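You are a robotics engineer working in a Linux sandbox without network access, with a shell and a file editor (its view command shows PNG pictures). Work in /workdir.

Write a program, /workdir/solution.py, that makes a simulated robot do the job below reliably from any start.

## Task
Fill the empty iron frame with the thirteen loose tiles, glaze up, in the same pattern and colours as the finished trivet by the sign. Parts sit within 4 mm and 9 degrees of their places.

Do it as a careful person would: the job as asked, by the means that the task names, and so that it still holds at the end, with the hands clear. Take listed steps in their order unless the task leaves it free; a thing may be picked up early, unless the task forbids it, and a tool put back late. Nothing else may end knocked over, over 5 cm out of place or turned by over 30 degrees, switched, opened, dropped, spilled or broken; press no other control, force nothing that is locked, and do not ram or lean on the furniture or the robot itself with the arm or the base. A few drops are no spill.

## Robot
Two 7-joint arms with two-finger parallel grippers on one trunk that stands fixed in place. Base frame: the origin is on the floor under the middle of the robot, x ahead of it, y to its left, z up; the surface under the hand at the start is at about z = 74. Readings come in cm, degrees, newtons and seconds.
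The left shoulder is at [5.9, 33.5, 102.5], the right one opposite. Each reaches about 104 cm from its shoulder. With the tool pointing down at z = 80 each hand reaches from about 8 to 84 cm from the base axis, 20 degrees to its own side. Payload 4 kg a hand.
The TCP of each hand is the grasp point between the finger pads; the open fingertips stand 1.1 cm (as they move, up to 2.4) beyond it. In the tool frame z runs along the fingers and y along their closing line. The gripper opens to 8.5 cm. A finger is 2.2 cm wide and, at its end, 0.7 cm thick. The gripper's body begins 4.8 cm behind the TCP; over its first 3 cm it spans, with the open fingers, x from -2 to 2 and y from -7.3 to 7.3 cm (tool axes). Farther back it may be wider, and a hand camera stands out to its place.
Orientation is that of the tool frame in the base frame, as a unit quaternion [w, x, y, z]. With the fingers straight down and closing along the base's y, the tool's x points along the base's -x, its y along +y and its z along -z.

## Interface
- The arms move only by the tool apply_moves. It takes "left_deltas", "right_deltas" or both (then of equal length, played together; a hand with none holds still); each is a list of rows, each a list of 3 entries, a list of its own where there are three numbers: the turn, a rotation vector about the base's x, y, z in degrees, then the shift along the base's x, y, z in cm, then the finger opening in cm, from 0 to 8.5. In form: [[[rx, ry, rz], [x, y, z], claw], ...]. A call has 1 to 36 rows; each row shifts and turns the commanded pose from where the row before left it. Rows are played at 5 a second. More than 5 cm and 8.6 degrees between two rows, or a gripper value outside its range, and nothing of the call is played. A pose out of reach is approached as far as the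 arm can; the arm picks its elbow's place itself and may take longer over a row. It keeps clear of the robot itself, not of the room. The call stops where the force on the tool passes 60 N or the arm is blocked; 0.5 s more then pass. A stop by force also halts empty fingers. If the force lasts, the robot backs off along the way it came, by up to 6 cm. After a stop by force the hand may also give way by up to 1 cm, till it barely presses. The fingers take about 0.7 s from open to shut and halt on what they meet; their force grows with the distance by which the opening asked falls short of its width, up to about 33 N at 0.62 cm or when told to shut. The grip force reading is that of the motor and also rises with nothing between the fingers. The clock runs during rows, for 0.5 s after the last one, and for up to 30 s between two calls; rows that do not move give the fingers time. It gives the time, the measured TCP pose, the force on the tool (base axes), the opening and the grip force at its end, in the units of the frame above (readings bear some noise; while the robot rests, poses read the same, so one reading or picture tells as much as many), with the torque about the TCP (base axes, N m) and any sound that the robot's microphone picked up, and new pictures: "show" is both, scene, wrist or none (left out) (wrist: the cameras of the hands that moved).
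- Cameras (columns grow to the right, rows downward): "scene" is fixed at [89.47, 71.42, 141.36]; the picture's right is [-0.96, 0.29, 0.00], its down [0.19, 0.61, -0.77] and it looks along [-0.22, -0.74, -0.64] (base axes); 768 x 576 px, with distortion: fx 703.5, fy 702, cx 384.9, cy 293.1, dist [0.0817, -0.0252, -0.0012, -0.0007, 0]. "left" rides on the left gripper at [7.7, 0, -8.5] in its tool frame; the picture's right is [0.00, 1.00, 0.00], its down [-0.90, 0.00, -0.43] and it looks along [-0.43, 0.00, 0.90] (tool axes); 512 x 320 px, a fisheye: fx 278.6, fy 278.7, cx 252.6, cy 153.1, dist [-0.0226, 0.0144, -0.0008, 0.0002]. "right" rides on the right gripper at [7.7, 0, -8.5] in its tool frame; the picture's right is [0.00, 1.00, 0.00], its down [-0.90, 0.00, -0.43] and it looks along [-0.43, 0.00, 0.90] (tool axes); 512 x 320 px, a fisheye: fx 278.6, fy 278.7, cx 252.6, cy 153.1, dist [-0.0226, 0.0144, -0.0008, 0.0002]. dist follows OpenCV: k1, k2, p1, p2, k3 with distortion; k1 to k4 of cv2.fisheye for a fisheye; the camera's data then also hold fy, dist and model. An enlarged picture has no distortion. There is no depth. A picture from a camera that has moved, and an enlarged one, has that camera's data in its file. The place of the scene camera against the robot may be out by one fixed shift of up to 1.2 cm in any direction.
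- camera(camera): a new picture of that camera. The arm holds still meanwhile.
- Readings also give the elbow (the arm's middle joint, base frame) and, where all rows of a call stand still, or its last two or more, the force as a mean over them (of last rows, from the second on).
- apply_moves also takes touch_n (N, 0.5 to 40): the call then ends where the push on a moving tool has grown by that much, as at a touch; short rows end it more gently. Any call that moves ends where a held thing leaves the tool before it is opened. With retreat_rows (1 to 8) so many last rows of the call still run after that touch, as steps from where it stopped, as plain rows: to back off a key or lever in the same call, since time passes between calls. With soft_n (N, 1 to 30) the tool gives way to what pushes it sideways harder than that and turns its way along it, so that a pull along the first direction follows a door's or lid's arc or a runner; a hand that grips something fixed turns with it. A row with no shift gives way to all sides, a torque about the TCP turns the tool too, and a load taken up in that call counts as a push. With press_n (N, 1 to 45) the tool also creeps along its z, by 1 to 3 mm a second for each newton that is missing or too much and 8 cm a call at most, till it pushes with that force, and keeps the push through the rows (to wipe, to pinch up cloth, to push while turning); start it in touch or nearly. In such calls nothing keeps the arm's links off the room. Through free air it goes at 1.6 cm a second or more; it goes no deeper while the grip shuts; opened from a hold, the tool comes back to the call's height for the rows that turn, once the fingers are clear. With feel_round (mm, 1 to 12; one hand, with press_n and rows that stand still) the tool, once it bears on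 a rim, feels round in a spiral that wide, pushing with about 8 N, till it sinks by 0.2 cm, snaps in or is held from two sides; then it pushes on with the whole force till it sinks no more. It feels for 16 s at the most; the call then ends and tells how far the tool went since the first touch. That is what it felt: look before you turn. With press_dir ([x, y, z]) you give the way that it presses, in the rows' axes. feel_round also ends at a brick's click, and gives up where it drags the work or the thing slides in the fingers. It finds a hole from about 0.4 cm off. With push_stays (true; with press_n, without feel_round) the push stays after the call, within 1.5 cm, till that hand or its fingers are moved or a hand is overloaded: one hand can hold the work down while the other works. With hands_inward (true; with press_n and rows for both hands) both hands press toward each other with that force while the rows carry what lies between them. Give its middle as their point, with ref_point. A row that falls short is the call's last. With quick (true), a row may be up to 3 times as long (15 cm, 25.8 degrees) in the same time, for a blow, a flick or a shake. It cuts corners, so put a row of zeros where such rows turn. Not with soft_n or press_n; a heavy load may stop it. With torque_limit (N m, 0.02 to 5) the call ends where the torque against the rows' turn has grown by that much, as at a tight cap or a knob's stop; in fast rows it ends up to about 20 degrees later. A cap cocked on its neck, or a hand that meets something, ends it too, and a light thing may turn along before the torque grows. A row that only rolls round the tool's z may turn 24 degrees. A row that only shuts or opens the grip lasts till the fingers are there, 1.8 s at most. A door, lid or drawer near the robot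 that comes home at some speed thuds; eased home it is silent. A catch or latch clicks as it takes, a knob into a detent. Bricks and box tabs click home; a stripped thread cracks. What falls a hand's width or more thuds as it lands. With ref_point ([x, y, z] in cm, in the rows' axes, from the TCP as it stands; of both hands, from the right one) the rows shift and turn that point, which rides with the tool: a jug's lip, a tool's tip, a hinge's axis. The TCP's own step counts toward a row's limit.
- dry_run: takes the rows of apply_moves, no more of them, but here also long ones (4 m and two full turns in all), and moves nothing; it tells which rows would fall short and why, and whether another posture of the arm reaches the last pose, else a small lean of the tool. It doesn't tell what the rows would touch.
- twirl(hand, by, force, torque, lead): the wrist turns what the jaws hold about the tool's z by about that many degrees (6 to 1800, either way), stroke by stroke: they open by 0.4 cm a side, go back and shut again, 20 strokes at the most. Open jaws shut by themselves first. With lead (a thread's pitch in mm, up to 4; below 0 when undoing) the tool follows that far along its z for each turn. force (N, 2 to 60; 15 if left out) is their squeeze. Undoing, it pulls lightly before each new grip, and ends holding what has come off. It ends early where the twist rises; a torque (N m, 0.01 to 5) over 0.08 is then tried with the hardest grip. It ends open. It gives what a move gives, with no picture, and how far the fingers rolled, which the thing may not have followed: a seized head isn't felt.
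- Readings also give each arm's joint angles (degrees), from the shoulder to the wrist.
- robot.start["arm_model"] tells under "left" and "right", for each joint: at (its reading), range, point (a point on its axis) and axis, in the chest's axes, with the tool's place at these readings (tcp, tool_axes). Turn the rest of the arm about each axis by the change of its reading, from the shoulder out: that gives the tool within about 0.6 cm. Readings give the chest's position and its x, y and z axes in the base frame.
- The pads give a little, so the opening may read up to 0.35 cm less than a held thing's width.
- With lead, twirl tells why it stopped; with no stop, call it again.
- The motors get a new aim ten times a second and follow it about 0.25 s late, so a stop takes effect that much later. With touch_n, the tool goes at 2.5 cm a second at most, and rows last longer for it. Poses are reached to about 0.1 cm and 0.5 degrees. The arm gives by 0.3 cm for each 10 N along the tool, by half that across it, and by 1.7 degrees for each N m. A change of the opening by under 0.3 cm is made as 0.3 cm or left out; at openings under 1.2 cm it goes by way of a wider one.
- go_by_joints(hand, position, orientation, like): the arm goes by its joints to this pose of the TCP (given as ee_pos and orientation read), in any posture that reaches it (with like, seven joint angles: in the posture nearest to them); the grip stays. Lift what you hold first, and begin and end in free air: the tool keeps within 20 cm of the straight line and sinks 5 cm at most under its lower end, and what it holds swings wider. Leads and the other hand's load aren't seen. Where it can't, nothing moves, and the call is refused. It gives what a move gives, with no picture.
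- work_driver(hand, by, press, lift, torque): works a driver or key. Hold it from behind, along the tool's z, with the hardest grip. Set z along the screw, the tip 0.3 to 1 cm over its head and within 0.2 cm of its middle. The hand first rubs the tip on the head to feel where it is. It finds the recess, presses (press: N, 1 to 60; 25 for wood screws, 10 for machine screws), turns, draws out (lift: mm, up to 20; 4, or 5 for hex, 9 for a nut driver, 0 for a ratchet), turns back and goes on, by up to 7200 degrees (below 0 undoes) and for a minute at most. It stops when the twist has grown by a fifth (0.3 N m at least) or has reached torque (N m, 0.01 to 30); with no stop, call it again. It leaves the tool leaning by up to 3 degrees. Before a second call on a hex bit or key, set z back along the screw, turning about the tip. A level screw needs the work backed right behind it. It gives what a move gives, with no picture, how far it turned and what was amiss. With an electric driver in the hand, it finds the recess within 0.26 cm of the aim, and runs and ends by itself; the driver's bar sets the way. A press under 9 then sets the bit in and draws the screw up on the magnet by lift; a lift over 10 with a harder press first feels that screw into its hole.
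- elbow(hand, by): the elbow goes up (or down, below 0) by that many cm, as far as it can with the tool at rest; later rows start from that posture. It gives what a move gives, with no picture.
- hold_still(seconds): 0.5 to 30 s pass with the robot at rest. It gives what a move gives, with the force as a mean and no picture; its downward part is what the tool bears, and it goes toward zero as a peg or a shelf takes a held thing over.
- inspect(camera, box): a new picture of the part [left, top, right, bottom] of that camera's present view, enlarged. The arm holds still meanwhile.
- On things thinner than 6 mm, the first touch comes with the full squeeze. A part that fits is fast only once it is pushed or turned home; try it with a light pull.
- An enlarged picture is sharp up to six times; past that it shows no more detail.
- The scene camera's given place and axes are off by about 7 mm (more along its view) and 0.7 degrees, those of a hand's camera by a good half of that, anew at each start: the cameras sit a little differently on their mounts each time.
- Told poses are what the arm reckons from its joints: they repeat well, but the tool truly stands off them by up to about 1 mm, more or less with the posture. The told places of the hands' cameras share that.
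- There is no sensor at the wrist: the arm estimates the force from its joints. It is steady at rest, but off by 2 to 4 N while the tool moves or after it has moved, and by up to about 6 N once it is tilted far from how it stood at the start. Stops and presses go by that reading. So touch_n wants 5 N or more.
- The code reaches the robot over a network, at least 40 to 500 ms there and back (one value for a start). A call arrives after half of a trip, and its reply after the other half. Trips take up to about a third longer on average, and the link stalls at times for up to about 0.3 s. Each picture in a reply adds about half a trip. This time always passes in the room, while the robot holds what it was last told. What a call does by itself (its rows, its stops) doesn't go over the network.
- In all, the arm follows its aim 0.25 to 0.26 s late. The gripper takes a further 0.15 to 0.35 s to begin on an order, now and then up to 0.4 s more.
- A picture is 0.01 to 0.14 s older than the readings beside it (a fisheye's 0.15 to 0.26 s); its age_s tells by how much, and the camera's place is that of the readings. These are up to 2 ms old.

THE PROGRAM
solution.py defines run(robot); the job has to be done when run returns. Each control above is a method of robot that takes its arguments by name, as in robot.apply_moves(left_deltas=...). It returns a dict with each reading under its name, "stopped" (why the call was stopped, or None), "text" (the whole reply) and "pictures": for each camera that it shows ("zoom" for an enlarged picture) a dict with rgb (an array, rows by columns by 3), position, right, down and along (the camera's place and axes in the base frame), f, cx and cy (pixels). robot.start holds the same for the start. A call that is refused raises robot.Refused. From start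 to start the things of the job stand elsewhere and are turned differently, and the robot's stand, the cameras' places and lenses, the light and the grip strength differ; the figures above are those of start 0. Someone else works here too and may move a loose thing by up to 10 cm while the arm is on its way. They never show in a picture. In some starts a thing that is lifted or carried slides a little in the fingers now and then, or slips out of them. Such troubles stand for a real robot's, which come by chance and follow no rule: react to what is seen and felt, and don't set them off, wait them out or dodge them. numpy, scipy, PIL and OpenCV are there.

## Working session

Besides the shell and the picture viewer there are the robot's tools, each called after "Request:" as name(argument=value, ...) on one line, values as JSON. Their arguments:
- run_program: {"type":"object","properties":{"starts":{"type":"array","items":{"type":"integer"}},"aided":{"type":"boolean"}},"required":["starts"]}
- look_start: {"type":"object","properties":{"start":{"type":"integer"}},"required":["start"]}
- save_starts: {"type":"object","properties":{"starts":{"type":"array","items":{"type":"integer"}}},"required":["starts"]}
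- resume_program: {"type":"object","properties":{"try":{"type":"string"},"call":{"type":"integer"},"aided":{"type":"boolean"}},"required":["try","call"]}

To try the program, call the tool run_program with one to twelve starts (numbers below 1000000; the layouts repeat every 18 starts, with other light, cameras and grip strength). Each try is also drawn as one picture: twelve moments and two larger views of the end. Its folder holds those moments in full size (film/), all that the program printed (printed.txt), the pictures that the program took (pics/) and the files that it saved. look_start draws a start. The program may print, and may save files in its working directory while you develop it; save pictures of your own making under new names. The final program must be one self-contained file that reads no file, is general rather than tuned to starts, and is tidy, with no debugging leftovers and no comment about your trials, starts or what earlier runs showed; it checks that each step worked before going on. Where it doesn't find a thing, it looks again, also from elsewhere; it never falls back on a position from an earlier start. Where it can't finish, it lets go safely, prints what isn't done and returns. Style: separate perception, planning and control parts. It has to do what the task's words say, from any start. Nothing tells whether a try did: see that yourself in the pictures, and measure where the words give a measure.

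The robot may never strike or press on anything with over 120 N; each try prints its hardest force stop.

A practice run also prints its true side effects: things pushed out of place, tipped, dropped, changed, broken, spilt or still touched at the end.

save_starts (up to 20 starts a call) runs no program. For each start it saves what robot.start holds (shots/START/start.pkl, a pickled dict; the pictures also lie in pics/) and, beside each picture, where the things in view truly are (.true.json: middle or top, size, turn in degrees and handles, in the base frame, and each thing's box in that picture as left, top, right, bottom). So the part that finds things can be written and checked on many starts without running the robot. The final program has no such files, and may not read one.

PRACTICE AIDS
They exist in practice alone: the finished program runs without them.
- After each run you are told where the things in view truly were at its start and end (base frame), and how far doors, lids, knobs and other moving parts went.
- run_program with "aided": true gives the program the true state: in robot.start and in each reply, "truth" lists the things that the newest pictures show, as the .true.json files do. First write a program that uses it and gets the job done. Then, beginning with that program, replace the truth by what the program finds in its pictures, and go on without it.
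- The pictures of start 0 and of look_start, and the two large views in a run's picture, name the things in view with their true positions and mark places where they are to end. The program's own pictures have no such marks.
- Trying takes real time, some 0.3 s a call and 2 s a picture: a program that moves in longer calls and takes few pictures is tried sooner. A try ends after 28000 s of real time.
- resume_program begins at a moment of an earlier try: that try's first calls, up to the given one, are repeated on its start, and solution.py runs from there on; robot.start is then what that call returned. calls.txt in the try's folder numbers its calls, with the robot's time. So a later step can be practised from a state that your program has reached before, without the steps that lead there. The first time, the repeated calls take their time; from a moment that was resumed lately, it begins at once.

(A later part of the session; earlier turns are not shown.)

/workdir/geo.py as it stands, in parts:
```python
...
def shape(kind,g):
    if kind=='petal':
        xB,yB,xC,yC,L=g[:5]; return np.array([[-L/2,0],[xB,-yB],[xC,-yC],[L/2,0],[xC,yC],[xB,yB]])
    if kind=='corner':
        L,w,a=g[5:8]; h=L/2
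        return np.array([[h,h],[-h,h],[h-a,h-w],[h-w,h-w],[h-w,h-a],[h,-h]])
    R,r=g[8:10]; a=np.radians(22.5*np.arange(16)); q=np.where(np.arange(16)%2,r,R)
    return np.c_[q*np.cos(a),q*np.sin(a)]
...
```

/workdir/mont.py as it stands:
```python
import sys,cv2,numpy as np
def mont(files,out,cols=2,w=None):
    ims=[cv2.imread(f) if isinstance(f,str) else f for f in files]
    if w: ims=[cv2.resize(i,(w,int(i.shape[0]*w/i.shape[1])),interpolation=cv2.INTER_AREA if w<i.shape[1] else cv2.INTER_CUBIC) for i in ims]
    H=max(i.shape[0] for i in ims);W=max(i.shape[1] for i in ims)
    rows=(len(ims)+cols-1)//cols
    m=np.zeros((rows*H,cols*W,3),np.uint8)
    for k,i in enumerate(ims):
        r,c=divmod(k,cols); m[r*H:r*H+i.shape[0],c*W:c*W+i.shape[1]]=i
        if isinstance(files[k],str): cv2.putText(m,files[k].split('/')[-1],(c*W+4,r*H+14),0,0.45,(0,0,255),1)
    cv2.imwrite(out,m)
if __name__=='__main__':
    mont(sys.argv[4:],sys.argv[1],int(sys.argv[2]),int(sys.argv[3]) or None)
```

View /workdir/tmp/m.png

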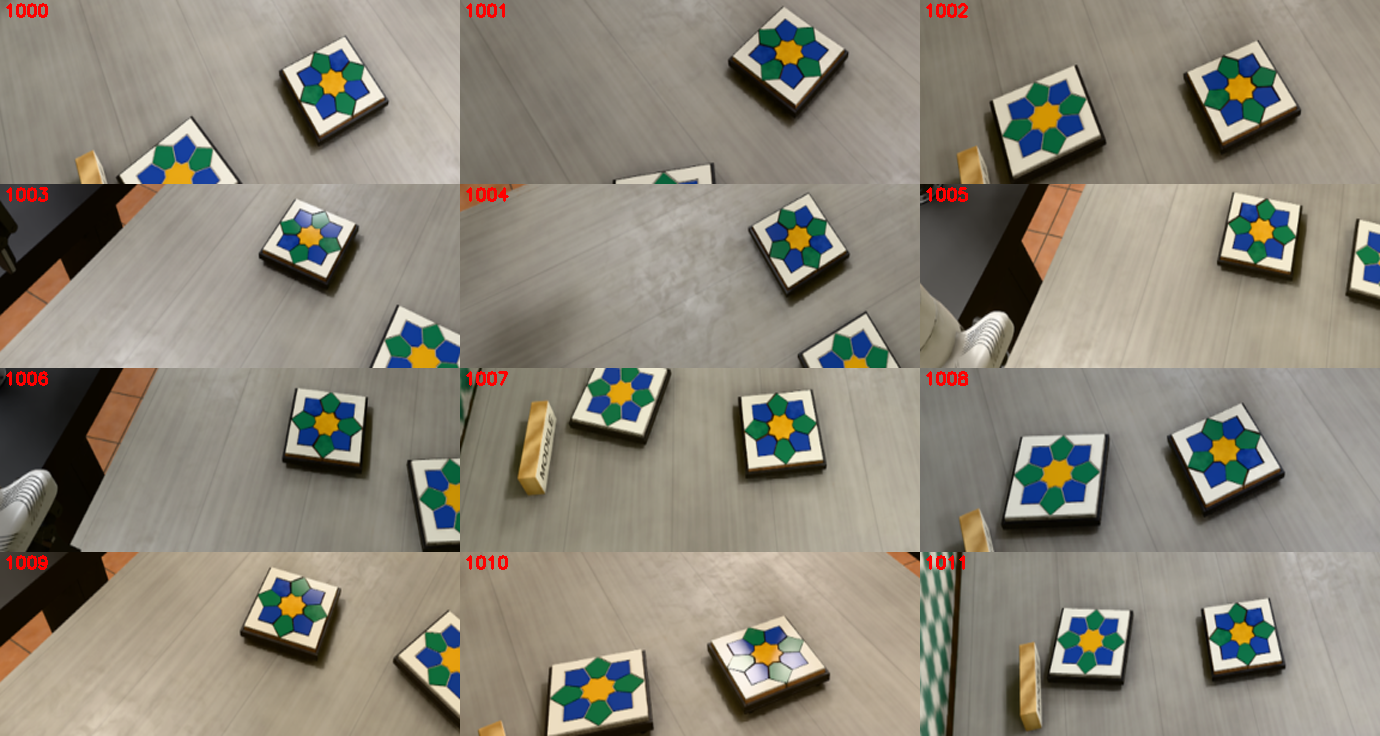

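Request:
run_program(starts=[2012,2013,2014,2015,2016,2017,2018,2019,2020,2021,2022,2023])

```text
start 2012: the program ran to its end; ended at 598 s after 305 calls; force stops 0; side effects: none; picture: runs/015_start2012/film.png
truly, at the start (base frame, cm): empty iron frame middle [67.6, 3.5, 75.1], turned -87.0 degrees; star tile middle [79.5, -11.5, 74.8], turned 15.0 degrees; green petal tile middle [50.0, 6.1, 74.8], turned 21.0 degrees; green petal tile middle [70.6, -20.0, 74.8], turned 2.0 degrees; green petal tile middle [78.1, 23.6, 74.8], turned 167.0 degrees; green petal tile middle [53.9, -11.0, 74.8], turned 88.0 degrees; blue petal tile middle [66.1, -12.6, 74.8], turned 105.0 degrees; blue petal tile middle [57.1, 26.5, 74.8], turned -35.0 degrees; blue petal tile middle [55.8, -19.6, 74.8], turned 117.0 degrees; blue petal tile middle [65.3, 16.3, 74.8], turned 56.0 degrees; corner tile middle [61.5, 37.3, 74.8], turned 73.0 degrees; corner tile middle [66.7, -28.8, 74.8], turned -148.0 degrees; corner tile middle [81.3, 14.8, 74.8], turned 39.0 degrees; corner tile middle [88.9, -20.4, 74.8], turned 128.0 degrees
truly, at the end (base frame, cm): empty iron frame middle [67.6, 3.5, 75.1], turned -87.0 degrees; star tile middle [67.6, 3.6, 76.2], turned 2.0 degrees; green petal tile middle [72.2, 3.7, 76.2], turned -1.0 degrees; green petal tile middle [67.9, -1.0, 76.2], turned -90.0 degrees; green petal tile middle [62.9, 3.4, 76.2], turned -178.0 degrees; green petal tile middle [67.4, 8.0, 76.2], turned 92.0 degrees; blue petal tile middle [70.7, 7.0, 76.2], turned 48.0 degrees; blue petal tile middle [71.0, 0.4, 76.2], turned -44.0 degrees; blue petal tile middle [64.4, 0.2, 76.2], turned -133.0 degrees; blue petal tile middle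 [64.2, 6.7, 76.2], turned 136.0 degrees; corner tile middle [63.9, 6.9, 76.2], turned 92.0 degrees; corner tile middle [64.2, -0.1, 76.2], turned -178.0 degrees; corner tile middle [71.0, 7.2, 76.2], turned 2.0 degrees; corner tile middle [71.3, 0.1, 76.2], turned -88.0 degrees
Setback: the fingers did not get hold of the white corner.
Done: all thirteen tiles are in place.

start 2013: the program ran to its end; ended at 918 s after 415 calls; force stops 0; side effects: none; picture: runs/015_start2013/film.png
truly, at the start (base frame, cm): empty iron frame middle [68.4, 4.7, 75.1], turned -89.0 degrees; star tile middle [80.8, 3.0, 74.8], turned 15.0 degrees; green petal tile middle [48.0, 11.6, 74.8], turned 41.0 degrees; green petal tile middle [69.0, -17.6, 74.8], turned 57.0 degrees; green petal tile middle [77.8, 26.1, 74.8], turned 172.0 degrees; green petal tile middle [56.5, 2.1, 74.8], turned 106.0 degrees; blue petal tile middle [56.2, -9.2, 74.8], turned 82.0 degrees; blue petal tile middle [69.7, 29.9, 74.8], turned -35.0 degrees; blue petal tile middle [63.3, -10.1, 74.8], turned 108.0 degrees; blue petal tile middle [61.4, 21.9, 74.8], turned 88.0 degrees; corner tile middle [57.9, 34.7, 74.8], turned 60.0 degrees; corner tile middle [68.5, -28.3, 74.8], turned -164.0 degrees; corner tile middle [77.5, 18.0, 74.8], turned -2.0 degrees; corner tile middle [89.0, -13.3, 74.8], turned 90.0 degrees
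truly, at the end (base frame, cm): empty iron frame middle [68.4, 4.7, 75.1], turned -89.0 degrees; star tile middle [68.4, 4.8, 76.2], turned 0.0 degrees; green petal tile middle [68.5, 0.1, 76.2], turned -90.0 degrees; green petal tile middle [73.1, 4.9, 76.2], turned -1.0 degrees; green petal tile middle [63.8, 4.6, 76.2], turned -180.0 degrees; green petal tile middle [68.5, 9.4, 76.2], turned 91.0 degrees; blue petal tile middle [65.2, 8.0, 76.2], turned 135.0 degrees; blue petal tile middle [71.7, 1.6, 76.2], turned -44.0 degrees; blue petal tile middle [65.1, 1.4, 76.2], turned -133.0 degrees; blue petal tile middle [71.7, 8.0, 76.2], turned 45.0 degrees; corner tile middle [64.9, 8.3, 76.2], turned 90.0 degrees; corner tile middle [64.9, 1.0, 76.2], turned -180.0 degrees; corner tile middle [72.0, 8.4, 76.2], turned 1.0 degrees; corner tile middle [72.0, 1.2, 76.2], turned -90.0 degrees
Setback: the right arm was stopped: stopped in row 5 (right hand): the held thing left the tool; the commanded pose is now the measured one.
Setback: the left arm was stopped: stopped in row 5 (left hand): the held thing left the tool; the commanded pose is now the measured one.
Setback: the left arm was stopped: stopped in row 6 (left hand): the held thing left the tool; the commanded pose is now the measured one.
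Setback: the left arm was stopped: stopped in row 10 (left hand): the held thing left the tool; the commanded pose is now the measured one.
Done: all thirteen tiles are in place.

start 2014: the program ran to its end; ended at 536 s after 291 calls; force stops 0; side effects: none; picture: runs/015_start2014/film.png
truly, at the start (base frame, cm): empty iron frame middle [67.3, 3.8, 75.1], turned -86.0 degrees; star tile middle [76.8, -9.8, 74.8], turned 37.0 degrees; green petal tile middle [58.4, 18.6, 74.8], turned 16.0 degrees; green petal tile middle [75.4, -17.8, 74.8], turned 29.0 degrees; green petal tile middle [78.4, 25.6, 74.8], turned 147.0 degrees; green petal tile middle [50.1, 3.9, 74.8], turned 103.0 degrees; blue petal tile middle [64.3, -11.6, 74.8], turned 72.0 degrees; blue petal tile middle [60.6, 30.9, 74.8], turned -61.0 degrees; blue petal tile middle [56.0, -18.7, 74.8], turned 100.0 degrees; blue petal tile middle [67.2, 23.1, 74.8], turned 59.0 degrees; corner tile middle [78.0, 37.9, 74.8], turned 71.0 degrees; corner tile middle [66.9, -28.9, 74.8], turned 169.0 degrees; corner tile middle [82.6, 10.9, 74.8], turned 50.0 degrees; corner tile middle [88.7, -20.8, 74.8], turned 141.0 degrees
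truly, at the end (base frame, cm): empty iron frame middle [67.3, 3.8, 75.1], turned -86.0 degrees; star tile middle [67.3, 3.7, 76.2], turned 48.0 degrees; green petal tile middle [67.6, -0.7, 76.2], turned -88.0 degrees; green petal tile middle [71.8, 4.0, 76.2], turned 4.0 degrees; green petal tile middle [67.1, 8.4, 76.2], turned 95.0 degrees; green petal tile middle [62.7, 3.3, 76.2], turned -176.0 degrees; blue petal tile middle [63.9, 6.8, 76.2], turned 136.0 degrees; blue petal tile middle [70.7, 0.8, 76.2], turned -40.0 degrees; blue petal tile middle [64.2, 0.3, 76.2], turned -131.0 degrees; blue petal tile middle [70.3, 7.2, 76.2], turned 51.0 degrees; corner tile middle [70.7, 7.6, 76.2], turned 4.0 degrees; corner tile middle [64.0, 0.0, 76.2], turned -176.0 degrees; corner tile middle [63.5, 7.1, 76.2], turned 94.0 degrees; corner tile middle [71.1, 0.6, 76.2], turned -86.0 degrees
Done: all thirteen tiles are in place.

start 2015: the program ran to its end; ended at 480 s after 272 calls; force stops 0; side effects: none; picture: runs/015_start2015/film.png
truly, at the start (base frame, cm): empty iron frame middle [63.3, 5.5, 75.1], turned -89.0 degrees; star tile middle [76.3, -4.9, 74.8], turned 31.0 degrees; green petal tile middle [59.9, 19.4, 74.8], turned 19.0 degrees; green petal tile middle [74.8, -17.5, 74.8], turned 16.0 degrees; green petal tile middle [76.6, 30.1, 74.8], turned -175.0 degrees; green petal tile middle [51.1, -7.4, 74.8], turned 129.0 degrees; blue petal tile middle [60.7, -10.7, 74.8], turned 77.0 degrees; blue petal tile middle [77.7, 23.3, 74.8], turned -68.0 degrees; blue petal tile middle [53.3, -15.0, 74.8], turned 65.0 degrees; blue petal tile middle [69.8, 21.8, 74.8], turned 71.0 degrees; corner tile middle [55.9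, 36.7, 74.8], turned 90.0 degrees; corner tile middle [69.7, -28.6, 74.8], turned -146.0 degrees; corner tile middle [77.9, 6.6, 74.8], turned -3.0 degrees; corner tile middle [83.8, -21.7, 74.8], turned 153.0 degrees
truly, at the end (base frame, cm): empty iron frame middle [63.3, 5.5, 75.1], turned -89.0 degrees; star tile middle [63.4, 5.5, 76.2], turned 47.0 degrees; green petal tile middle [63.4, 0.8, 76.2], turned -89.0 degrees; green petal tile middle [67.9, 5.6, 76.2], turned 4.0 degrees; green petal tile middle [58.8, 5.4, 76.2], turned -175.0 degrees; green petal tile middle [63.3, 10.0, 76.2], turned 92.0 degrees; blue petal tile middle [60.2, 2.2, 76.2], turned -134.0 degrees; blue petal tile middle [66.5, 2.3, 76.2], turned -44.0 degrees; blue petal tile middle [60.1, 8.7, 76.2], turned 136.0 degrees; blue petal tile middle [66.5, 8.8, 76.2], turned 47.0 degrees; corner tile middle [59.8, 9.0, 76.2], turned 91.0 degrees; corner tile middle [59.9, 1.9, 76.2], turned -179.0 degrees; corner tile middle [66.8, 9.2, 76.2], turned 2.0 degrees; corner tile middle [67.0, 2.1, 76.2], turned -89.0 degrees
Done: all thirteen tiles are in place.

start 2016: the program ran to its end; ended at 451 s after 266 calls; force stops 0; side effects: none; picture: runs/015_start2016/film.png
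truly, at the start (base frame, cm): empty iron frame middle [68.0, 5.0, 75.1], turned -90.0 degrees; star tile middle [79.1, -8.4, 74.8], turned 47.0 degrees; green petal tile middle [58.4, 21.1, 74.8], turned 13.0 degrees; green petal tile middle [70.1, -18.9, 74.8], turned 39.0 degrees; green petal tile middle [81.1, 24.0, 74.8], turned -173.0 degrees; green petal tile middle [50.4, -6.9, 74.8], turned 116.0 degrees; blue petal tile middle [67.4, -10.0, 74.8], turned 97.0 degrees; blue petal tile middle [69.4, 31.8, 74.8], turned -33.0 degrees; blue petal tile middle [59.1, -18.1, 74.8], turned 103.0 degrees; blue petal tile middle [66.9, 19.5, 74.8], turned 57.0 degrees; corner tile middle [58.9, 34.1, 74.8], turned 71.0 degrees; corner tile middle [65.3, -30.9, 74.8], turned -148.0 degrees; corner tile middle [84.7, 14.8, 74.8], turned 20.0 degrees; corner tile middle [79.9, -26.5, 74.8], turned 101.0 degrees
truly, at the end (base frame, cm): empty iron frame middle [68.0, 5.0, 75.1], turned -90.0 degrees; star tile middle [68.0, 5.0, 76.2], turned 44.0 degrees; green petal tile middle [72.6, 4.9, 76.2], turned 0.0 degrees; green petal tile middle [68.0, 0.4, 76.2], turned -92.0 degrees; green petal tile middle [63.5, 4.8, 76.2], turned 179.0 degrees; green petal tile middle [68.0, 9.7, 76.2], turned 90.0 degrees; blue petal tile middle [64.9, 8.4, 76.2], turned 135.0 degrees; blue petal tile middle [71.2, 1.7, 76.2], turned -46.0 degrees; blue petal tile middle [64.7, 1.6, 76.2], turned -136.0 degrees; blue petal tile middle [71.4, 8.2, 76.2], turned 46.0 degrees; corner tile middle [64.5, 8.6, 76.2], turned 90.0 degrees; corner tile middle [71.5, 1.4, 76.2], turned -91.0 degrees; corner tile middle [71.6, 8.5, 76.2], turned 1.0 degrees; corner tile middle [64.4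, 1.4, 76.2], turned 179.0 degrees
Done: all thirteen tiles are in place.

start 2017: the program ran to its end; ended at 519 s after 281 calls; force stops 0; side effects: none; picture: runs/015_start2017/film.png
truly, at the start (base frame, cm): empty iron frame middle [64.3, 5.0, 75.1], turned -77.0 degrees; star tile middle [87.0, -3.0, 74.8], turned 78.0 degrees; green petal tile middle [59.6, 22.1, 74.8], turned 24.0 degrees; green petal tile middle [69.6, -21.9, 74.8], turned -9.0 degrees; green petal tile middle [76.0, 30.3, 74.8], turned -148.0 degrees; green petal tile middle [61.9, -11.5, 74.8], turned 86.0 degrees; blue petal tile middle [68.6, -10.6, 74.8], turned 52.0 degrees; blue petal tile middle [67.0, 32.6, 74.8], turned -61.0 degrees; blue petal tile middle [53.2, -15.4, 74.8], turned 95.0 degrees; blue petal tile middle [69.1, 21.9, 74.8], turned 76.0 degrees; corner tile middle [57.1, 34.7, 74.8], turned 117.0 degrees; corner tile middle [56.5, -28.5, 74.8], turned 175.0 degrees; corner tile middle [79.1, 11.6, 74.8], turned 2.0 degrees; corner tile middle [83.6, -19.5, 74.8], turned 103.0 degrees
truly, at the end (base frame, cm): empty iron frame middle [64.3, 5.0, 75.1], turned -77.0 degrees; star tile middle [64.2, 5.0, 76.2], turned 102.0 degrees; green petal tile middle [68.7, 6.1, 76.2], turned 11.0 degrees; green petal tile middle [65.2, 0.6, 76.2], turned -79.0 degrees; green petal tile middle [63.1, 9.4, 76.2], turned 102.0 degrees; green petal tile middle [59.7, 4.1, 76.2], turned -169.0 degrees; blue petal tile middle [60.3, 7.4, 76.2], turned 148.0 degrees; blue petal tile middle [68.2, 2.5, 76.2], turned -33.0 degrees; blue petal tile middle [61.8, 1.2, 76.2], turned -124.0 degrees; blue petal tile middle [66.7, 8.9, 76.2], turned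 58.0 degrees; corner tile middle [67.0, 9.2, 76.2], turned 13.0 degrees; corner tile middle [61.5, 0.8, 76.2], turned -167.0 degrees; corner tile middle [68.5, 2.4, 76.2], turned -78.0 degrees; corner tile middle [60.0, 7.7, 76.2], turned 102.0 degrees
Done: all thirteen tiles are in place.

start 2018: the program ran to its end; ended at 692 s after 345 calls; force stops 0; side effects: none; picture: runs/015_start2018/film.png
truly, at the start (base frame, cm): empty iron frame middle [67.1, 3.7, 75.1], turned -94.0 degrees; star tile middle [77.3, -11.1, 74.8], turned 48.0 degrees; green petal tile middle [53.1, 16.2, 74.8], turned 6.0 degrees; green petal tile middle [67.6, -18.1, 74.8], turned 43.0 degrees; green petal tile middle [78.5, 23.9, 74.8], turned 159.0 degrees; green petal tile middle [53.9, -8.6, 74.8], turned 132.0 degrees; blue petal tile middle [64.5, -9.9, 74.8], turned 69.0 degrees; blue petal tile middle [63.5, 29.3, 74.8], turned -44.0 degrees; blue petal tile middle [50.2, -17.1, 74.8], turned 122.0 degrees; blue petal tile middle [68.9, 21.0, 74.8], turned 23.0 degrees; corner tile middle [62.1, 38.8, 74.8], turned 76.0 degrees; corner tile middle [69.6, -31.6, 74.8], turned -154.0 degrees; corner tile middle [80.1, 15.3, 74.8], turned 12.0 degrees; corner tile middle [77.4, -20.5, 74.8], turned 97.0 degrees
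truly, at the end (base frame, cm): empty iron frame middle [67.1, 3.7, 75.1], turned -94.0 degrees; star tile middle [67.1, 3.7, 76.2], turned 41.0 degrees; green petal tile middle [71.8, 3.4, 76.2], turned -1.0 degrees; green petal tile middle [66.8, -0.8, 76.2], turned -93.0 degrees; green petal tile middle [67.5, 8.2, 76.2], turned 86.0 degrees; green petal tile middle [62.6, 4.0, 76.2], turned 177.0 degrees; blue petal tile middle [64.2, 7.3, 76.2], turned 131.0 degrees; blue petal tile middle [70.1, 0.2, 76.2], turned -49.0 degrees; blue petal tile middle [63.7, 0.8, 76.2], turned -139.0 degrees; blue petal tile middle [70.6, 6.7, 76.2], turned 42.0 degrees; corner tile middle [63.9, 7.5, 76.2], turned 86.0 degrees; corner tile middle [70.5, -0.1, 76.2], turned -94.0 degrees; corner tile middle [70.9, 7.0, 76.2], turned -3.0 degrees; corner tile middle [63.5, 0.4, 76.2], turned 176.0 degrees
Setback: the right arm was stopped: stopped in row 6 (right hand): the held thing left the tool; the commanded pose is now the measured one.
Setback: the right arm was stopped: stopped in row 6 (right hand): the held thing left the tool; the commanded pose is now the measured one.
Done: all thirteen tiles are in place.

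start 2019: the program ran to its end; ended at 583 s after 302 calls; force stops 0; side effects: none; picture: runs/015_start2019/film.png
truly, at the start (base frame, cm): empty iron frame middle [65.2, 3.6, 75.1], turned -92.0 degrees; star tile middle [81.6, 2.6, 74.8], turned 18.0 degrees; green petal tile middle [58.2, 23.1, 74.8], turned 7.0 degrees; green petal tile middle [67.8, -19.3, 74.8], turned 15.0 degrees; green petal tile middle [76.9, 25.7, 74.8], turned 172.0 degrees; green petal tile middle [50.3, -1.0, 74.8], turned 89.0 degrees; blue petal tile middle [67.4, -11.3, 74.8], turned 90.0 degrees; blue petal tile middle [71.1, 33.2, 74.8], turned -63.0 degrees; blue petal tile middle [51.9, -15.0, 74.8], turned 75.0 degrees; blue petal tile middle [66.6, 16.9, 74.8], turned 54.0 degrees; corner tile middle [57.6, 33.2, 74.8], turned 60.0 degrees; corner tile middle [57.2, -27.4, 74.8], turned -178.0 degrees; corner tile middle [85.0, 15.4, 74.8], turned 49.0 degrees; corner tile middle [77.8, -18.6, 74.8], turned 87.0 degrees
truly, at the end (base frame, cm): empty iron frame middle [65.2, 3.6, 75.1], turned -92.0 degrees; star tile middle [65.2, 3.6, 76.2], turned -2.0 degrees; green petal tile middle [69.8, 3.3, 76.2], turned -3.0 degrees; green petal tile middle [64.9, -0.8, 76.2], turned -94.0 degrees; green petal tile middle [60.6, 3.7, 76.2], turned 178.0 degrees; green petal tile middle [65.4, 8.1, 76.2], turned 87.0 degrees; blue petal tile middle [61.8, 0.5, 76.2], turned -137.0 degrees; blue petal tile middle [68.3, 0.3, 76.2], turned -48.0 degrees; blue petal tile middle [62.2, 7.1, 76.2], turned 132.0 degrees; blue petal tile middle [68.6, 6.6, 76.2], turned 43.0 degrees; corner tile middle [68.9, 7.0, 76.2], turned -2.0 degrees; corner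 tile middle [61.5, 0.3, 76.2], turned 178.0 degrees; corner tile middle [68.6, -0.1, 76.2], turned -92.0 degrees; corner tile middle [61.8, 7.4, 76.2], turned 87.0 degrees
Setback: the left arm was stopped: stopped in row 5 (left hand): the held thing left the tool; the commanded pose is now the measured one.
Done: all thirteen tiles are in place.

start 2020: the program ran to its end; ended at 625 s after 281 calls; force stops 0; side effects: none; picture: runs/015_start2020/film.png
truly, at the start (base frame, cm): empty iron frame middle [64.0, 5.3, 75.1], turned -92.0 degrees; star tile middle [79.9, -13.4, 74.8], turned 44.0 degrees; green petal tile middle [53.8, 19.6, 74.8], turned 50.0 degrees; green petal tile middle [66.1, -16.4, 74.8], turned -13.0 degrees; green petal tile middle [77.5, 29.1, 74.8], turned -171.0 degrees; green petal tile middle [53.6, -9.5, 74.8], turned 141.0 degrees; blue petal tile middle [72.5, -7.9, 74.8], turned 99.0 degrees; blue petal tile middle [64.9, 27.8, 74.8], turned -22.0 degrees; blue petal tile middle [51.1, -16.8, 74.8], turned 93.0 degrees; blue petal tile middle [64.1, 20.2, 74.8], turned 79.0 degrees; corner tile middle [59.6, 39.6, 74.8], turned 56.0 degrees; corner tile middle [61.0, -28.0, 74.8], turned -146.0 degrees; corner tile middle [81.1, 17.7, 74.8], turned 23.0 degrees; corner tile middle [90.4, -14.9, 74.8], turned 150.0 degrees
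truly, at the end (base frame, cm): empty iron frame middle [64.0, 5.3, 75.1], turned -92.0 degrees; star tile middle [64.0, 5.3, 76.2], turned 43.0 degrees; green petal tile middle [68.7, 5.0, 76.2], turned -2.0 degrees; green petal tile middle [63.8, 0.9, 76.2], turned -92.0 degrees; green petal tile middle [59.4, 5.5, 76.2], turned 178.0 degrees; green petal tile middle [64.2, 9.9, 76.2], turned 88.0 degrees; blue petal tile middle [67.4, 8.4, 76.2], turned 44.0 degrees; blue petal tile middle [67.0, 2.0, 76.2], turned -47.0 degrees; blue petal tile middle [60.6, 2.2, 76.2], turned -138.0 degrees; blue petal tile middle [60.9, 8.6, 76.2], turned 134.0 degrees; corner tile middle [60.7, 8.9, 76.2], turned 88.0 degrees; corner tile middle [60.2, 1.9, 76.2], turned 178.0 degrees; corner tile middle [67.7, 8.7, 76.2], turned -1.0 degrees; corner tile middle [67.4, 1.6, 76.2], turned -92.0 degrees
Done: all thirteen tiles are in place.

start 2021: the program ran to its end; ended at 666 s after 342 calls; force stops 0; side effects: none; picture: runs/015_start2021/film.png
truly, at the start (base frame, cm): empty iron frame middle [68.8, 4.6, 75.1], turned -92.0 degrees; star tile middle [81.8, -11.0, 74.8], turned 45.0 degrees; green petal tile middle [58.7, 19.9, 74.8], turned 33.0 degrees; green petal tile middle [74.0, -16.6, 74.8], turned -1.0 degrees; green petal tile middle [78.5, 31.7, 74.8], turned -177.0 degrees; green petal tile middle [55.9, -10.3, 74.8], turned 79.0 degrees; blue petal tile middle [64.3, -8.6, 74.8], turned 54.0 degrees; blue petal tile middle [64.3, 28.1, 74.8], turned -23.0 degrees; blue petal tile middle [63.8, -18.3, 74.8], turned 86.0 degrees; blue petal tile middle [66.7, 16.8, 74.8], turned 76.0 degrees; corner tile middle [55.3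, 33.4, 74.8], turned 70.0 degrees; corner tile middle [61.3, -25.9, 74.8], turned 180.0 degrees; corner tile middle [77.8, 19.9, 74.8], turned 42.0 degrees; corner tile middle [74.8, -26.7, 74.8], turned 93.0 degrees
truly, at the end (base frame, cm): empty iron frame middle [68.8, 4.6, 75.1], turned -92.0 degrees; star tile middle [68.9, 4.6, 76.2], turned 42.0 degrees; green petal tile middle [69.1, 9.0, 76.2], turned 87.0 degrees; green petal tile middle [73.4, 4.3, 76.2], turned -5.0 degrees; green petal tile middle [64.3, 4.9, 76.2], turned 176.0 degrees; green petal tile middle [68.7, 0.0, 76.2], turned -93.0 degrees; blue petal tile middle [72.3, 7.7, 76.2], turned 42.0 degrees; blue petal tile middle [71.9, 1.1, 76.2], turned -47.0 degrees; blue petal tile middle [65.4, 1.5, 76.2], turned -137.0 degrees; blue petal tile middle [65.9, 7.9, 76.2], turned 132.0 degrees; corner tile middle [65.3, 8.2, 76.2], turned 87.0 degrees; corner tile middle [72.2, 0.9, 76.2], turned -92.0 degrees; corner tile middle [72.5, 7.9, 76.2], turned -3.0 degrees; corner tile middle [65.1, 1.3, 76.2], turned 177.0 degrees
Setback: the white corner does not lie as it did.
Setback: the left arm was stopped: stopped in row 9 (left hand): the held thing left the tool; the commanded pose is now the measured one.
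Done: all thirteen tiles are in place.

start 2022: the program ran to its end; ended at 1116 s after 393 calls; force stops 0; side effects: none; picture: runs/015_start2022/film.png
truly, at the start (base frame, cm): empty iron frame middle [64.8, 6.2, 75.1], turned -87.0 degrees; star tile middle [76.7, -7.0, 74.8], turned 23.0 degrees; green petal tile middle [49.2, 9.6, 74.8], turned 28.0 degrees; green petal tile middle [66.1, -20.1, 74.8], turned 33.0 degrees; green petal tile middle [82.0, 23.5, 74.8], turned -180.0 degrees; green petal tile middle [52.9, -9.8, 74.8], turned 138.0 degrees; blue petal tile middle [66.7, -10.7, 74.8], turned 64.0 degrees; blue petal tile middle [63.1, 30.3, 74.8], turned -25.0 degrees; blue petal tile middle [53.2, -19.2, 74.8], turned 120.0 degrees; blue petal tile middle [64.2, 21.5, 74.8], turned 61.0 degrees; corner tile middle [66.6, 40.6, 74.8], turned 105.0 degrees; corner tile middle [58.0, -29.4, 74.8], turned 180.0 degrees; corner tile middle [83.2, 14.6, 74.8], turned 17.0 degrees; corner tile middle [78.9, -22.5, 74.8], turned 131.0 degrees
truly, at the end (base frame, cm): empty iron frame middle [64.8, 6.2, 75.1], turned -87.0 degrees; star tile middle [64.8, 6.2, 76.2], turned 48.0 degrees; green petal tile middle [69.4, 6.4, 76.2], turned 6.0 degrees; green petal tile middle [64.2, -18.1, 74.8], turned -30.0 degrees; green petal tile middle [64.6, 10.7, 76.2], turned 92.0 degrees; green petal tile middle [60.3, 5.8, 76.2], turned -175.0 degrees; blue petal tile middle [66.8, -10.7, 74.8], turned 64.0 degrees; blue petal tile middle [67.9, 9.5, 76.2], turned 50.0 degrees; blue petal tile middle [61.8, 2.7, 76.2], turned -132.0 degrees; blue petal tile middle [61.3, 9.3, 76.2], turned 136.0 degrees; corner tile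 middle [61.1, 9.5, 76.2], turned 93.0 degrees; corner tile middle [61.5, 2.5, 76.2], turned -177.0 degrees; corner tile middle [68.2, 9.8, 76.2], turned 3.0 degrees; corner tile middle [68.3, -1.4, 75.4], turned 120.0 degrees
Setback: the right arm was stopped: stopped in row 6 (right hand): the held thing left the tool; the commanded pose is now the measured one.
Setback: the right arm was stopped: stopped in row 8 (right hand): the held thing left the tool; the commanded pose is now the measured one.
Setback: the left arm was stopped: stopped in row 5 (left hand): the held thing left the tool; the commanded pose is now the measured one.
Setback: the right arm was stopped: stopped in row 9 (right hand): the held thing left the tool; the commanded pose is now the measured one.
Not done. Not in place: white corner, green petal, blue petal.

start 2023: the program ran to its end; ended at 488 s after 270 calls; force stops 0; side effects: none; picture: runs/015_start2023/film.png
truly, at the start (base frame, cm): empty iron frame middle [65.9, 6.6, 75.1], turned -88.0 degrees; star tile middle [81.3, -10.6, 74.8], turned 24.0 degrees; green petal tile middle [49.4, 6.6, 74.8], turned 14.0 degrees; green petal tile middle [66.7, -16.8, 74.8], turned 18.0 degrees; green petal tile middle [76.1, 27.6, 74.8], turned 173.0 degrees; green petal tile middle [54.5, -8.5, 74.8], turned 157.0 degrees; blue petal tile middle [69.4, -9.7, 74.8], turned 74.0 degrees; blue petal tile middle [61.1, 22.5, 74.8], turned -82.0 degrees; blue petal tile middle [55.5, -19.4, 74.8], turned 107.0 degrees; blue petal tile middle [69.0, 20.8, 74.8], turned 54.0 degrees; corner tile middle [62.7, 36.6, 74.8], turned 87.0 degrees; corner tile middle [60.0, -28.3, 74.8], turned 158.0 degrees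; corner tile middle [78.5, 13.0, 74.8], turned 24.0 degrees; corner tile middle [79.6, -24.5, 74.8], turned 107.0 degrees
truly, at the end (base frame, cm): empty iron frame middle [65.9, 6.6, 75.1], turned -88.0 degrees; star tile middle [65.9, 6.6, 76.2], turned 46.0 degrees; green petal tile middle [70.5, 6.7, 76.2], turned 2.0 degrees; green petal tile middle [66.1, 2.1, 76.2], turned -88.0 degrees; green petal tile middle [65.8, 11.2, 76.2], turned 90.0 degrees; green petal tile middle [61.5, 6.4, 76.2], turned -179.0 degrees; blue petal tile middle [62.7, 9.7, 76.2], turned 136.0 degrees; blue petal tile middle [69.2, 3.5, 76.2], turned -43.0 degrees; blue petal tile middle [62.8, 3.2, 76.2], turned -135.0 degrees; blue petal tile middle [69.0, 9.8, 76.2], turned 47.0 degrees; corner tile middle [69.4, 10.2, 76.2], turned 2.0 degrees; corner tile middle [62.6, 2.9, 76.2], turned -179.0 degrees; corner tile middle [69.6, 3.2, 76.2], turned -88.0 degrees; corner tile middle [62.3, 10.1, 76.2], turned 91.0 degrees
Done: all thirteen tiles are in place.
```

View /workdir/runs/015_start2022/film.png

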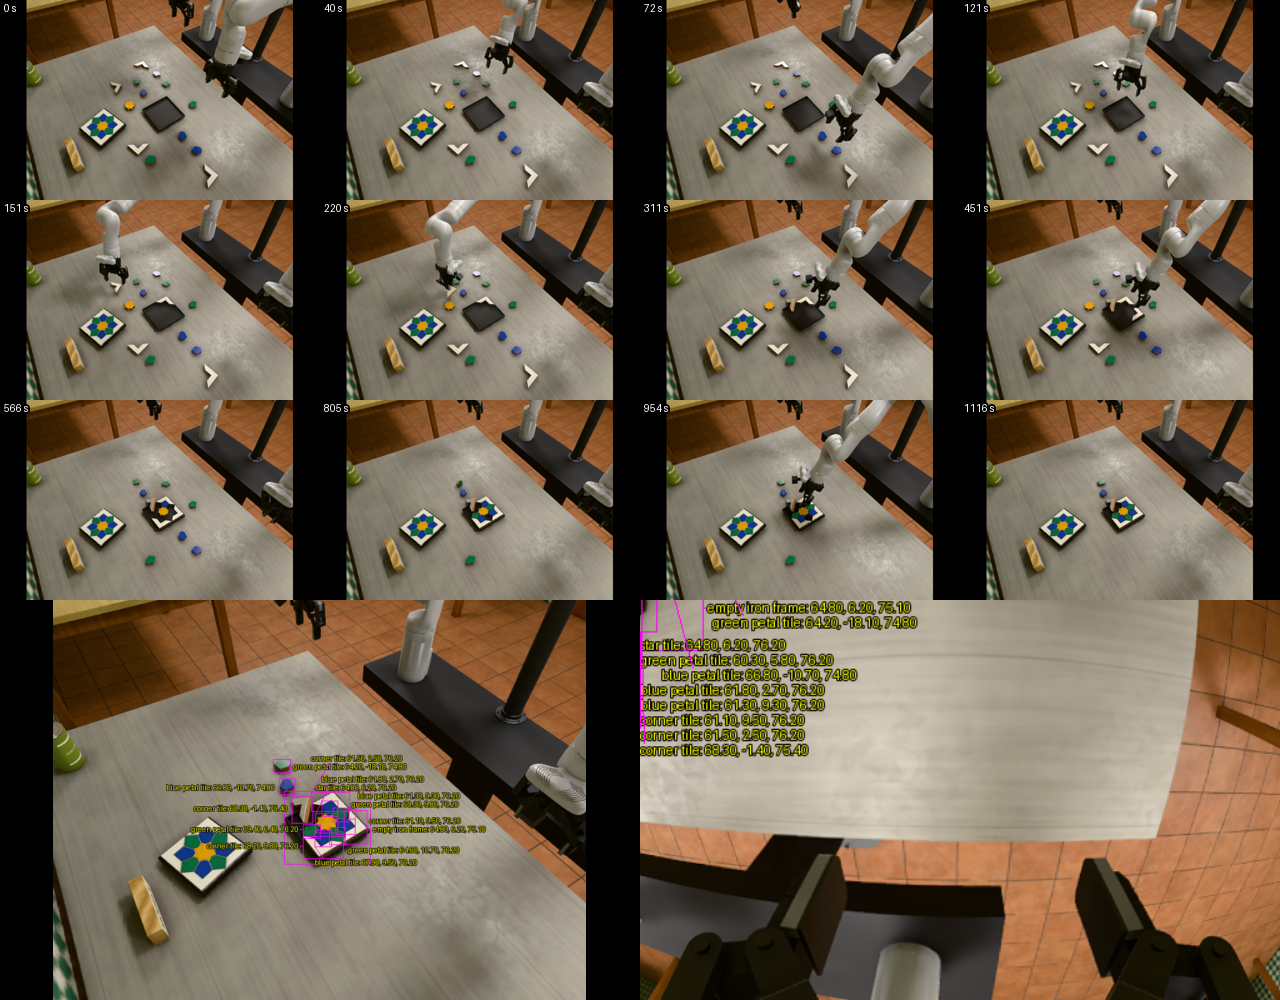

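```bash
cd /workdir && ls runs/015_start2022/pics | grep png | tr '\n' ' ' | cut -c1-1800; echo; cat runs/015_start2022/pics/$(ls runs/015_start2022/pics | grep json | tail -1) | head -c 600
```

```text
000_left.png 000_right.png 000_scene.png 005_zoom.png 008_zoom.png 010_zoom.png 013_zoom.png 015_zoom.png 022_zoom.png 024_zoom.png 027_zoom.png 029_zoom.png 037_zoom.png 040_zoom.png 042_zoom.png 045_zoom.png 047_zoom.png 054_zoom.png 057_zoom.png 059_zoom.png 063_zoom.png 066_zoom.png 068_zoom.png 076_zoom.png 077_zoom.png 084_zoom.png 086_zoom.png 089_zoom.png 100_zoom.png 103_zoom.png 105_zoom.png 109_zoom.png 112_zoom.png 115_zoom.png 118_zoom.png 120_zoom.png 131_zoom.png 134_zoom.png 137_zoom.png 139_zoom.png 143_zoom.png 145_zoom.png 147_zoom.png 150_zoom.png 152_zoom.png 159_zoom.png 160_zoom.png 166_zoom.png 169_zoom.png 171_zoom.png 180_zoom.png 183_zoom.png 186_zoom.png 188_zoom.png 191_zoom.png 193_zoom.png 197_zoom.png 199_zoom.png 202_zoom.png 204_zoom.png 210_zoom.png 211_zoom.png 218_zoom.png 221_zoom.png 223_zoom.png 230_zoom.png 231_zoom.png 237_zoom.png 239_zoom.png 242_zoom.png 248_zoom.png 249_zoom.png 255_zoom.png 259_zoom.png 261_zoom.png 267_zoom.png 268_zoom.png 274_zoom.png 277_zoom.png 279_zoom.png 285_zoom.png 286_zoom.png 292_zoom.png 295_zoom.png 297_zoom.png 303_zoom.png 304_zoom.png 310_zoom.png 313_zoom.png 315_zoom.png 321_zoom.png 322_zoom.png 328_zoom.png 332_zoom.png 334_zoom.png 343_zoom.png 345_zoom.png 348_zoom.png 350_zoom.png 353_zoom.png 355_zoom.png 357_zoom.png 361_zoom.png 363_zoom.png 365_zoom.png 367_zoom.png 369_zoom.png 371_zoom.png 386_zoom.png 388_zoom.png 391_zoom.png 393_zoom.png 396_zoom.png 398_zoom.png 400_zoom.png 403_zoom.png 406_zoom.png 409_zoom.png 411_zoom.png 418_zoom.png 419_zoom.png 425_zoom.png 428_zoom.png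 430_zoom.png 432_zoom.png 435_zoom.png 438_zoom.png 440_zoom.png 442_zoom.png 

{"position": [65.72, -1.81, 92.63], "right": [0.4739, -0.8806, 0.0046], "down": [-0.8806, -0.4739, 0.004], "along": [-0.0013, -0.0058, -1.0], "f": 471.7, "cx": 248.7, "cy": 313.3, "age_s": 0.234}
```

```bash
cd /workdir && python3 - <<'EOF'
import cv2
from mont import mont
ims=[]
for k in (139,143,145,147,150,152,159,188):
    im=cv2.imread(f'runs/015_start2022/pics/{k:03d}_zoom.png'); im=cv2.resize(im,(340,int(340*im.shape[0]/im.shape[1])))
    im=cv2.copyMakeBorder(im[:340],0,340-min(340,im.shape[0]),0,0,0); cv2.putText(im,str(k),(4,16),0,.55,(0,0,255),2); ims.append(im)
mont(ims,'tmp/m.png',4)
EOF
sed -n '105,140p' runs/015_start2022/calls.txt | awk '{printf "%s:%s%s ",$1,$2,substr($4,1,1)}'
```

```text
105:229.4i 106:231.4a 107:231.6i 108:253.8a 109:253.9i 110:259.9a 111:260.1i 112:266.5a 113:269.5a 114:269.7i 115:275.6a 116:275.8i 117:282.1a 118:282.3i 119:310.7a 120:310.8i 121:314.1a 122:314.3i 123:317.0a 124:319.1a 125:321.2a 126:323.7a 127:327.1a 128:327.2i 129:327.4i 130:331.3a 131:332.6a 132:334.5a 133:335.7a 134:337.3a 135:337.5i 136:348.4a 137:348.5i 138:351.3a 139:351.4i 140:353.9a 
```

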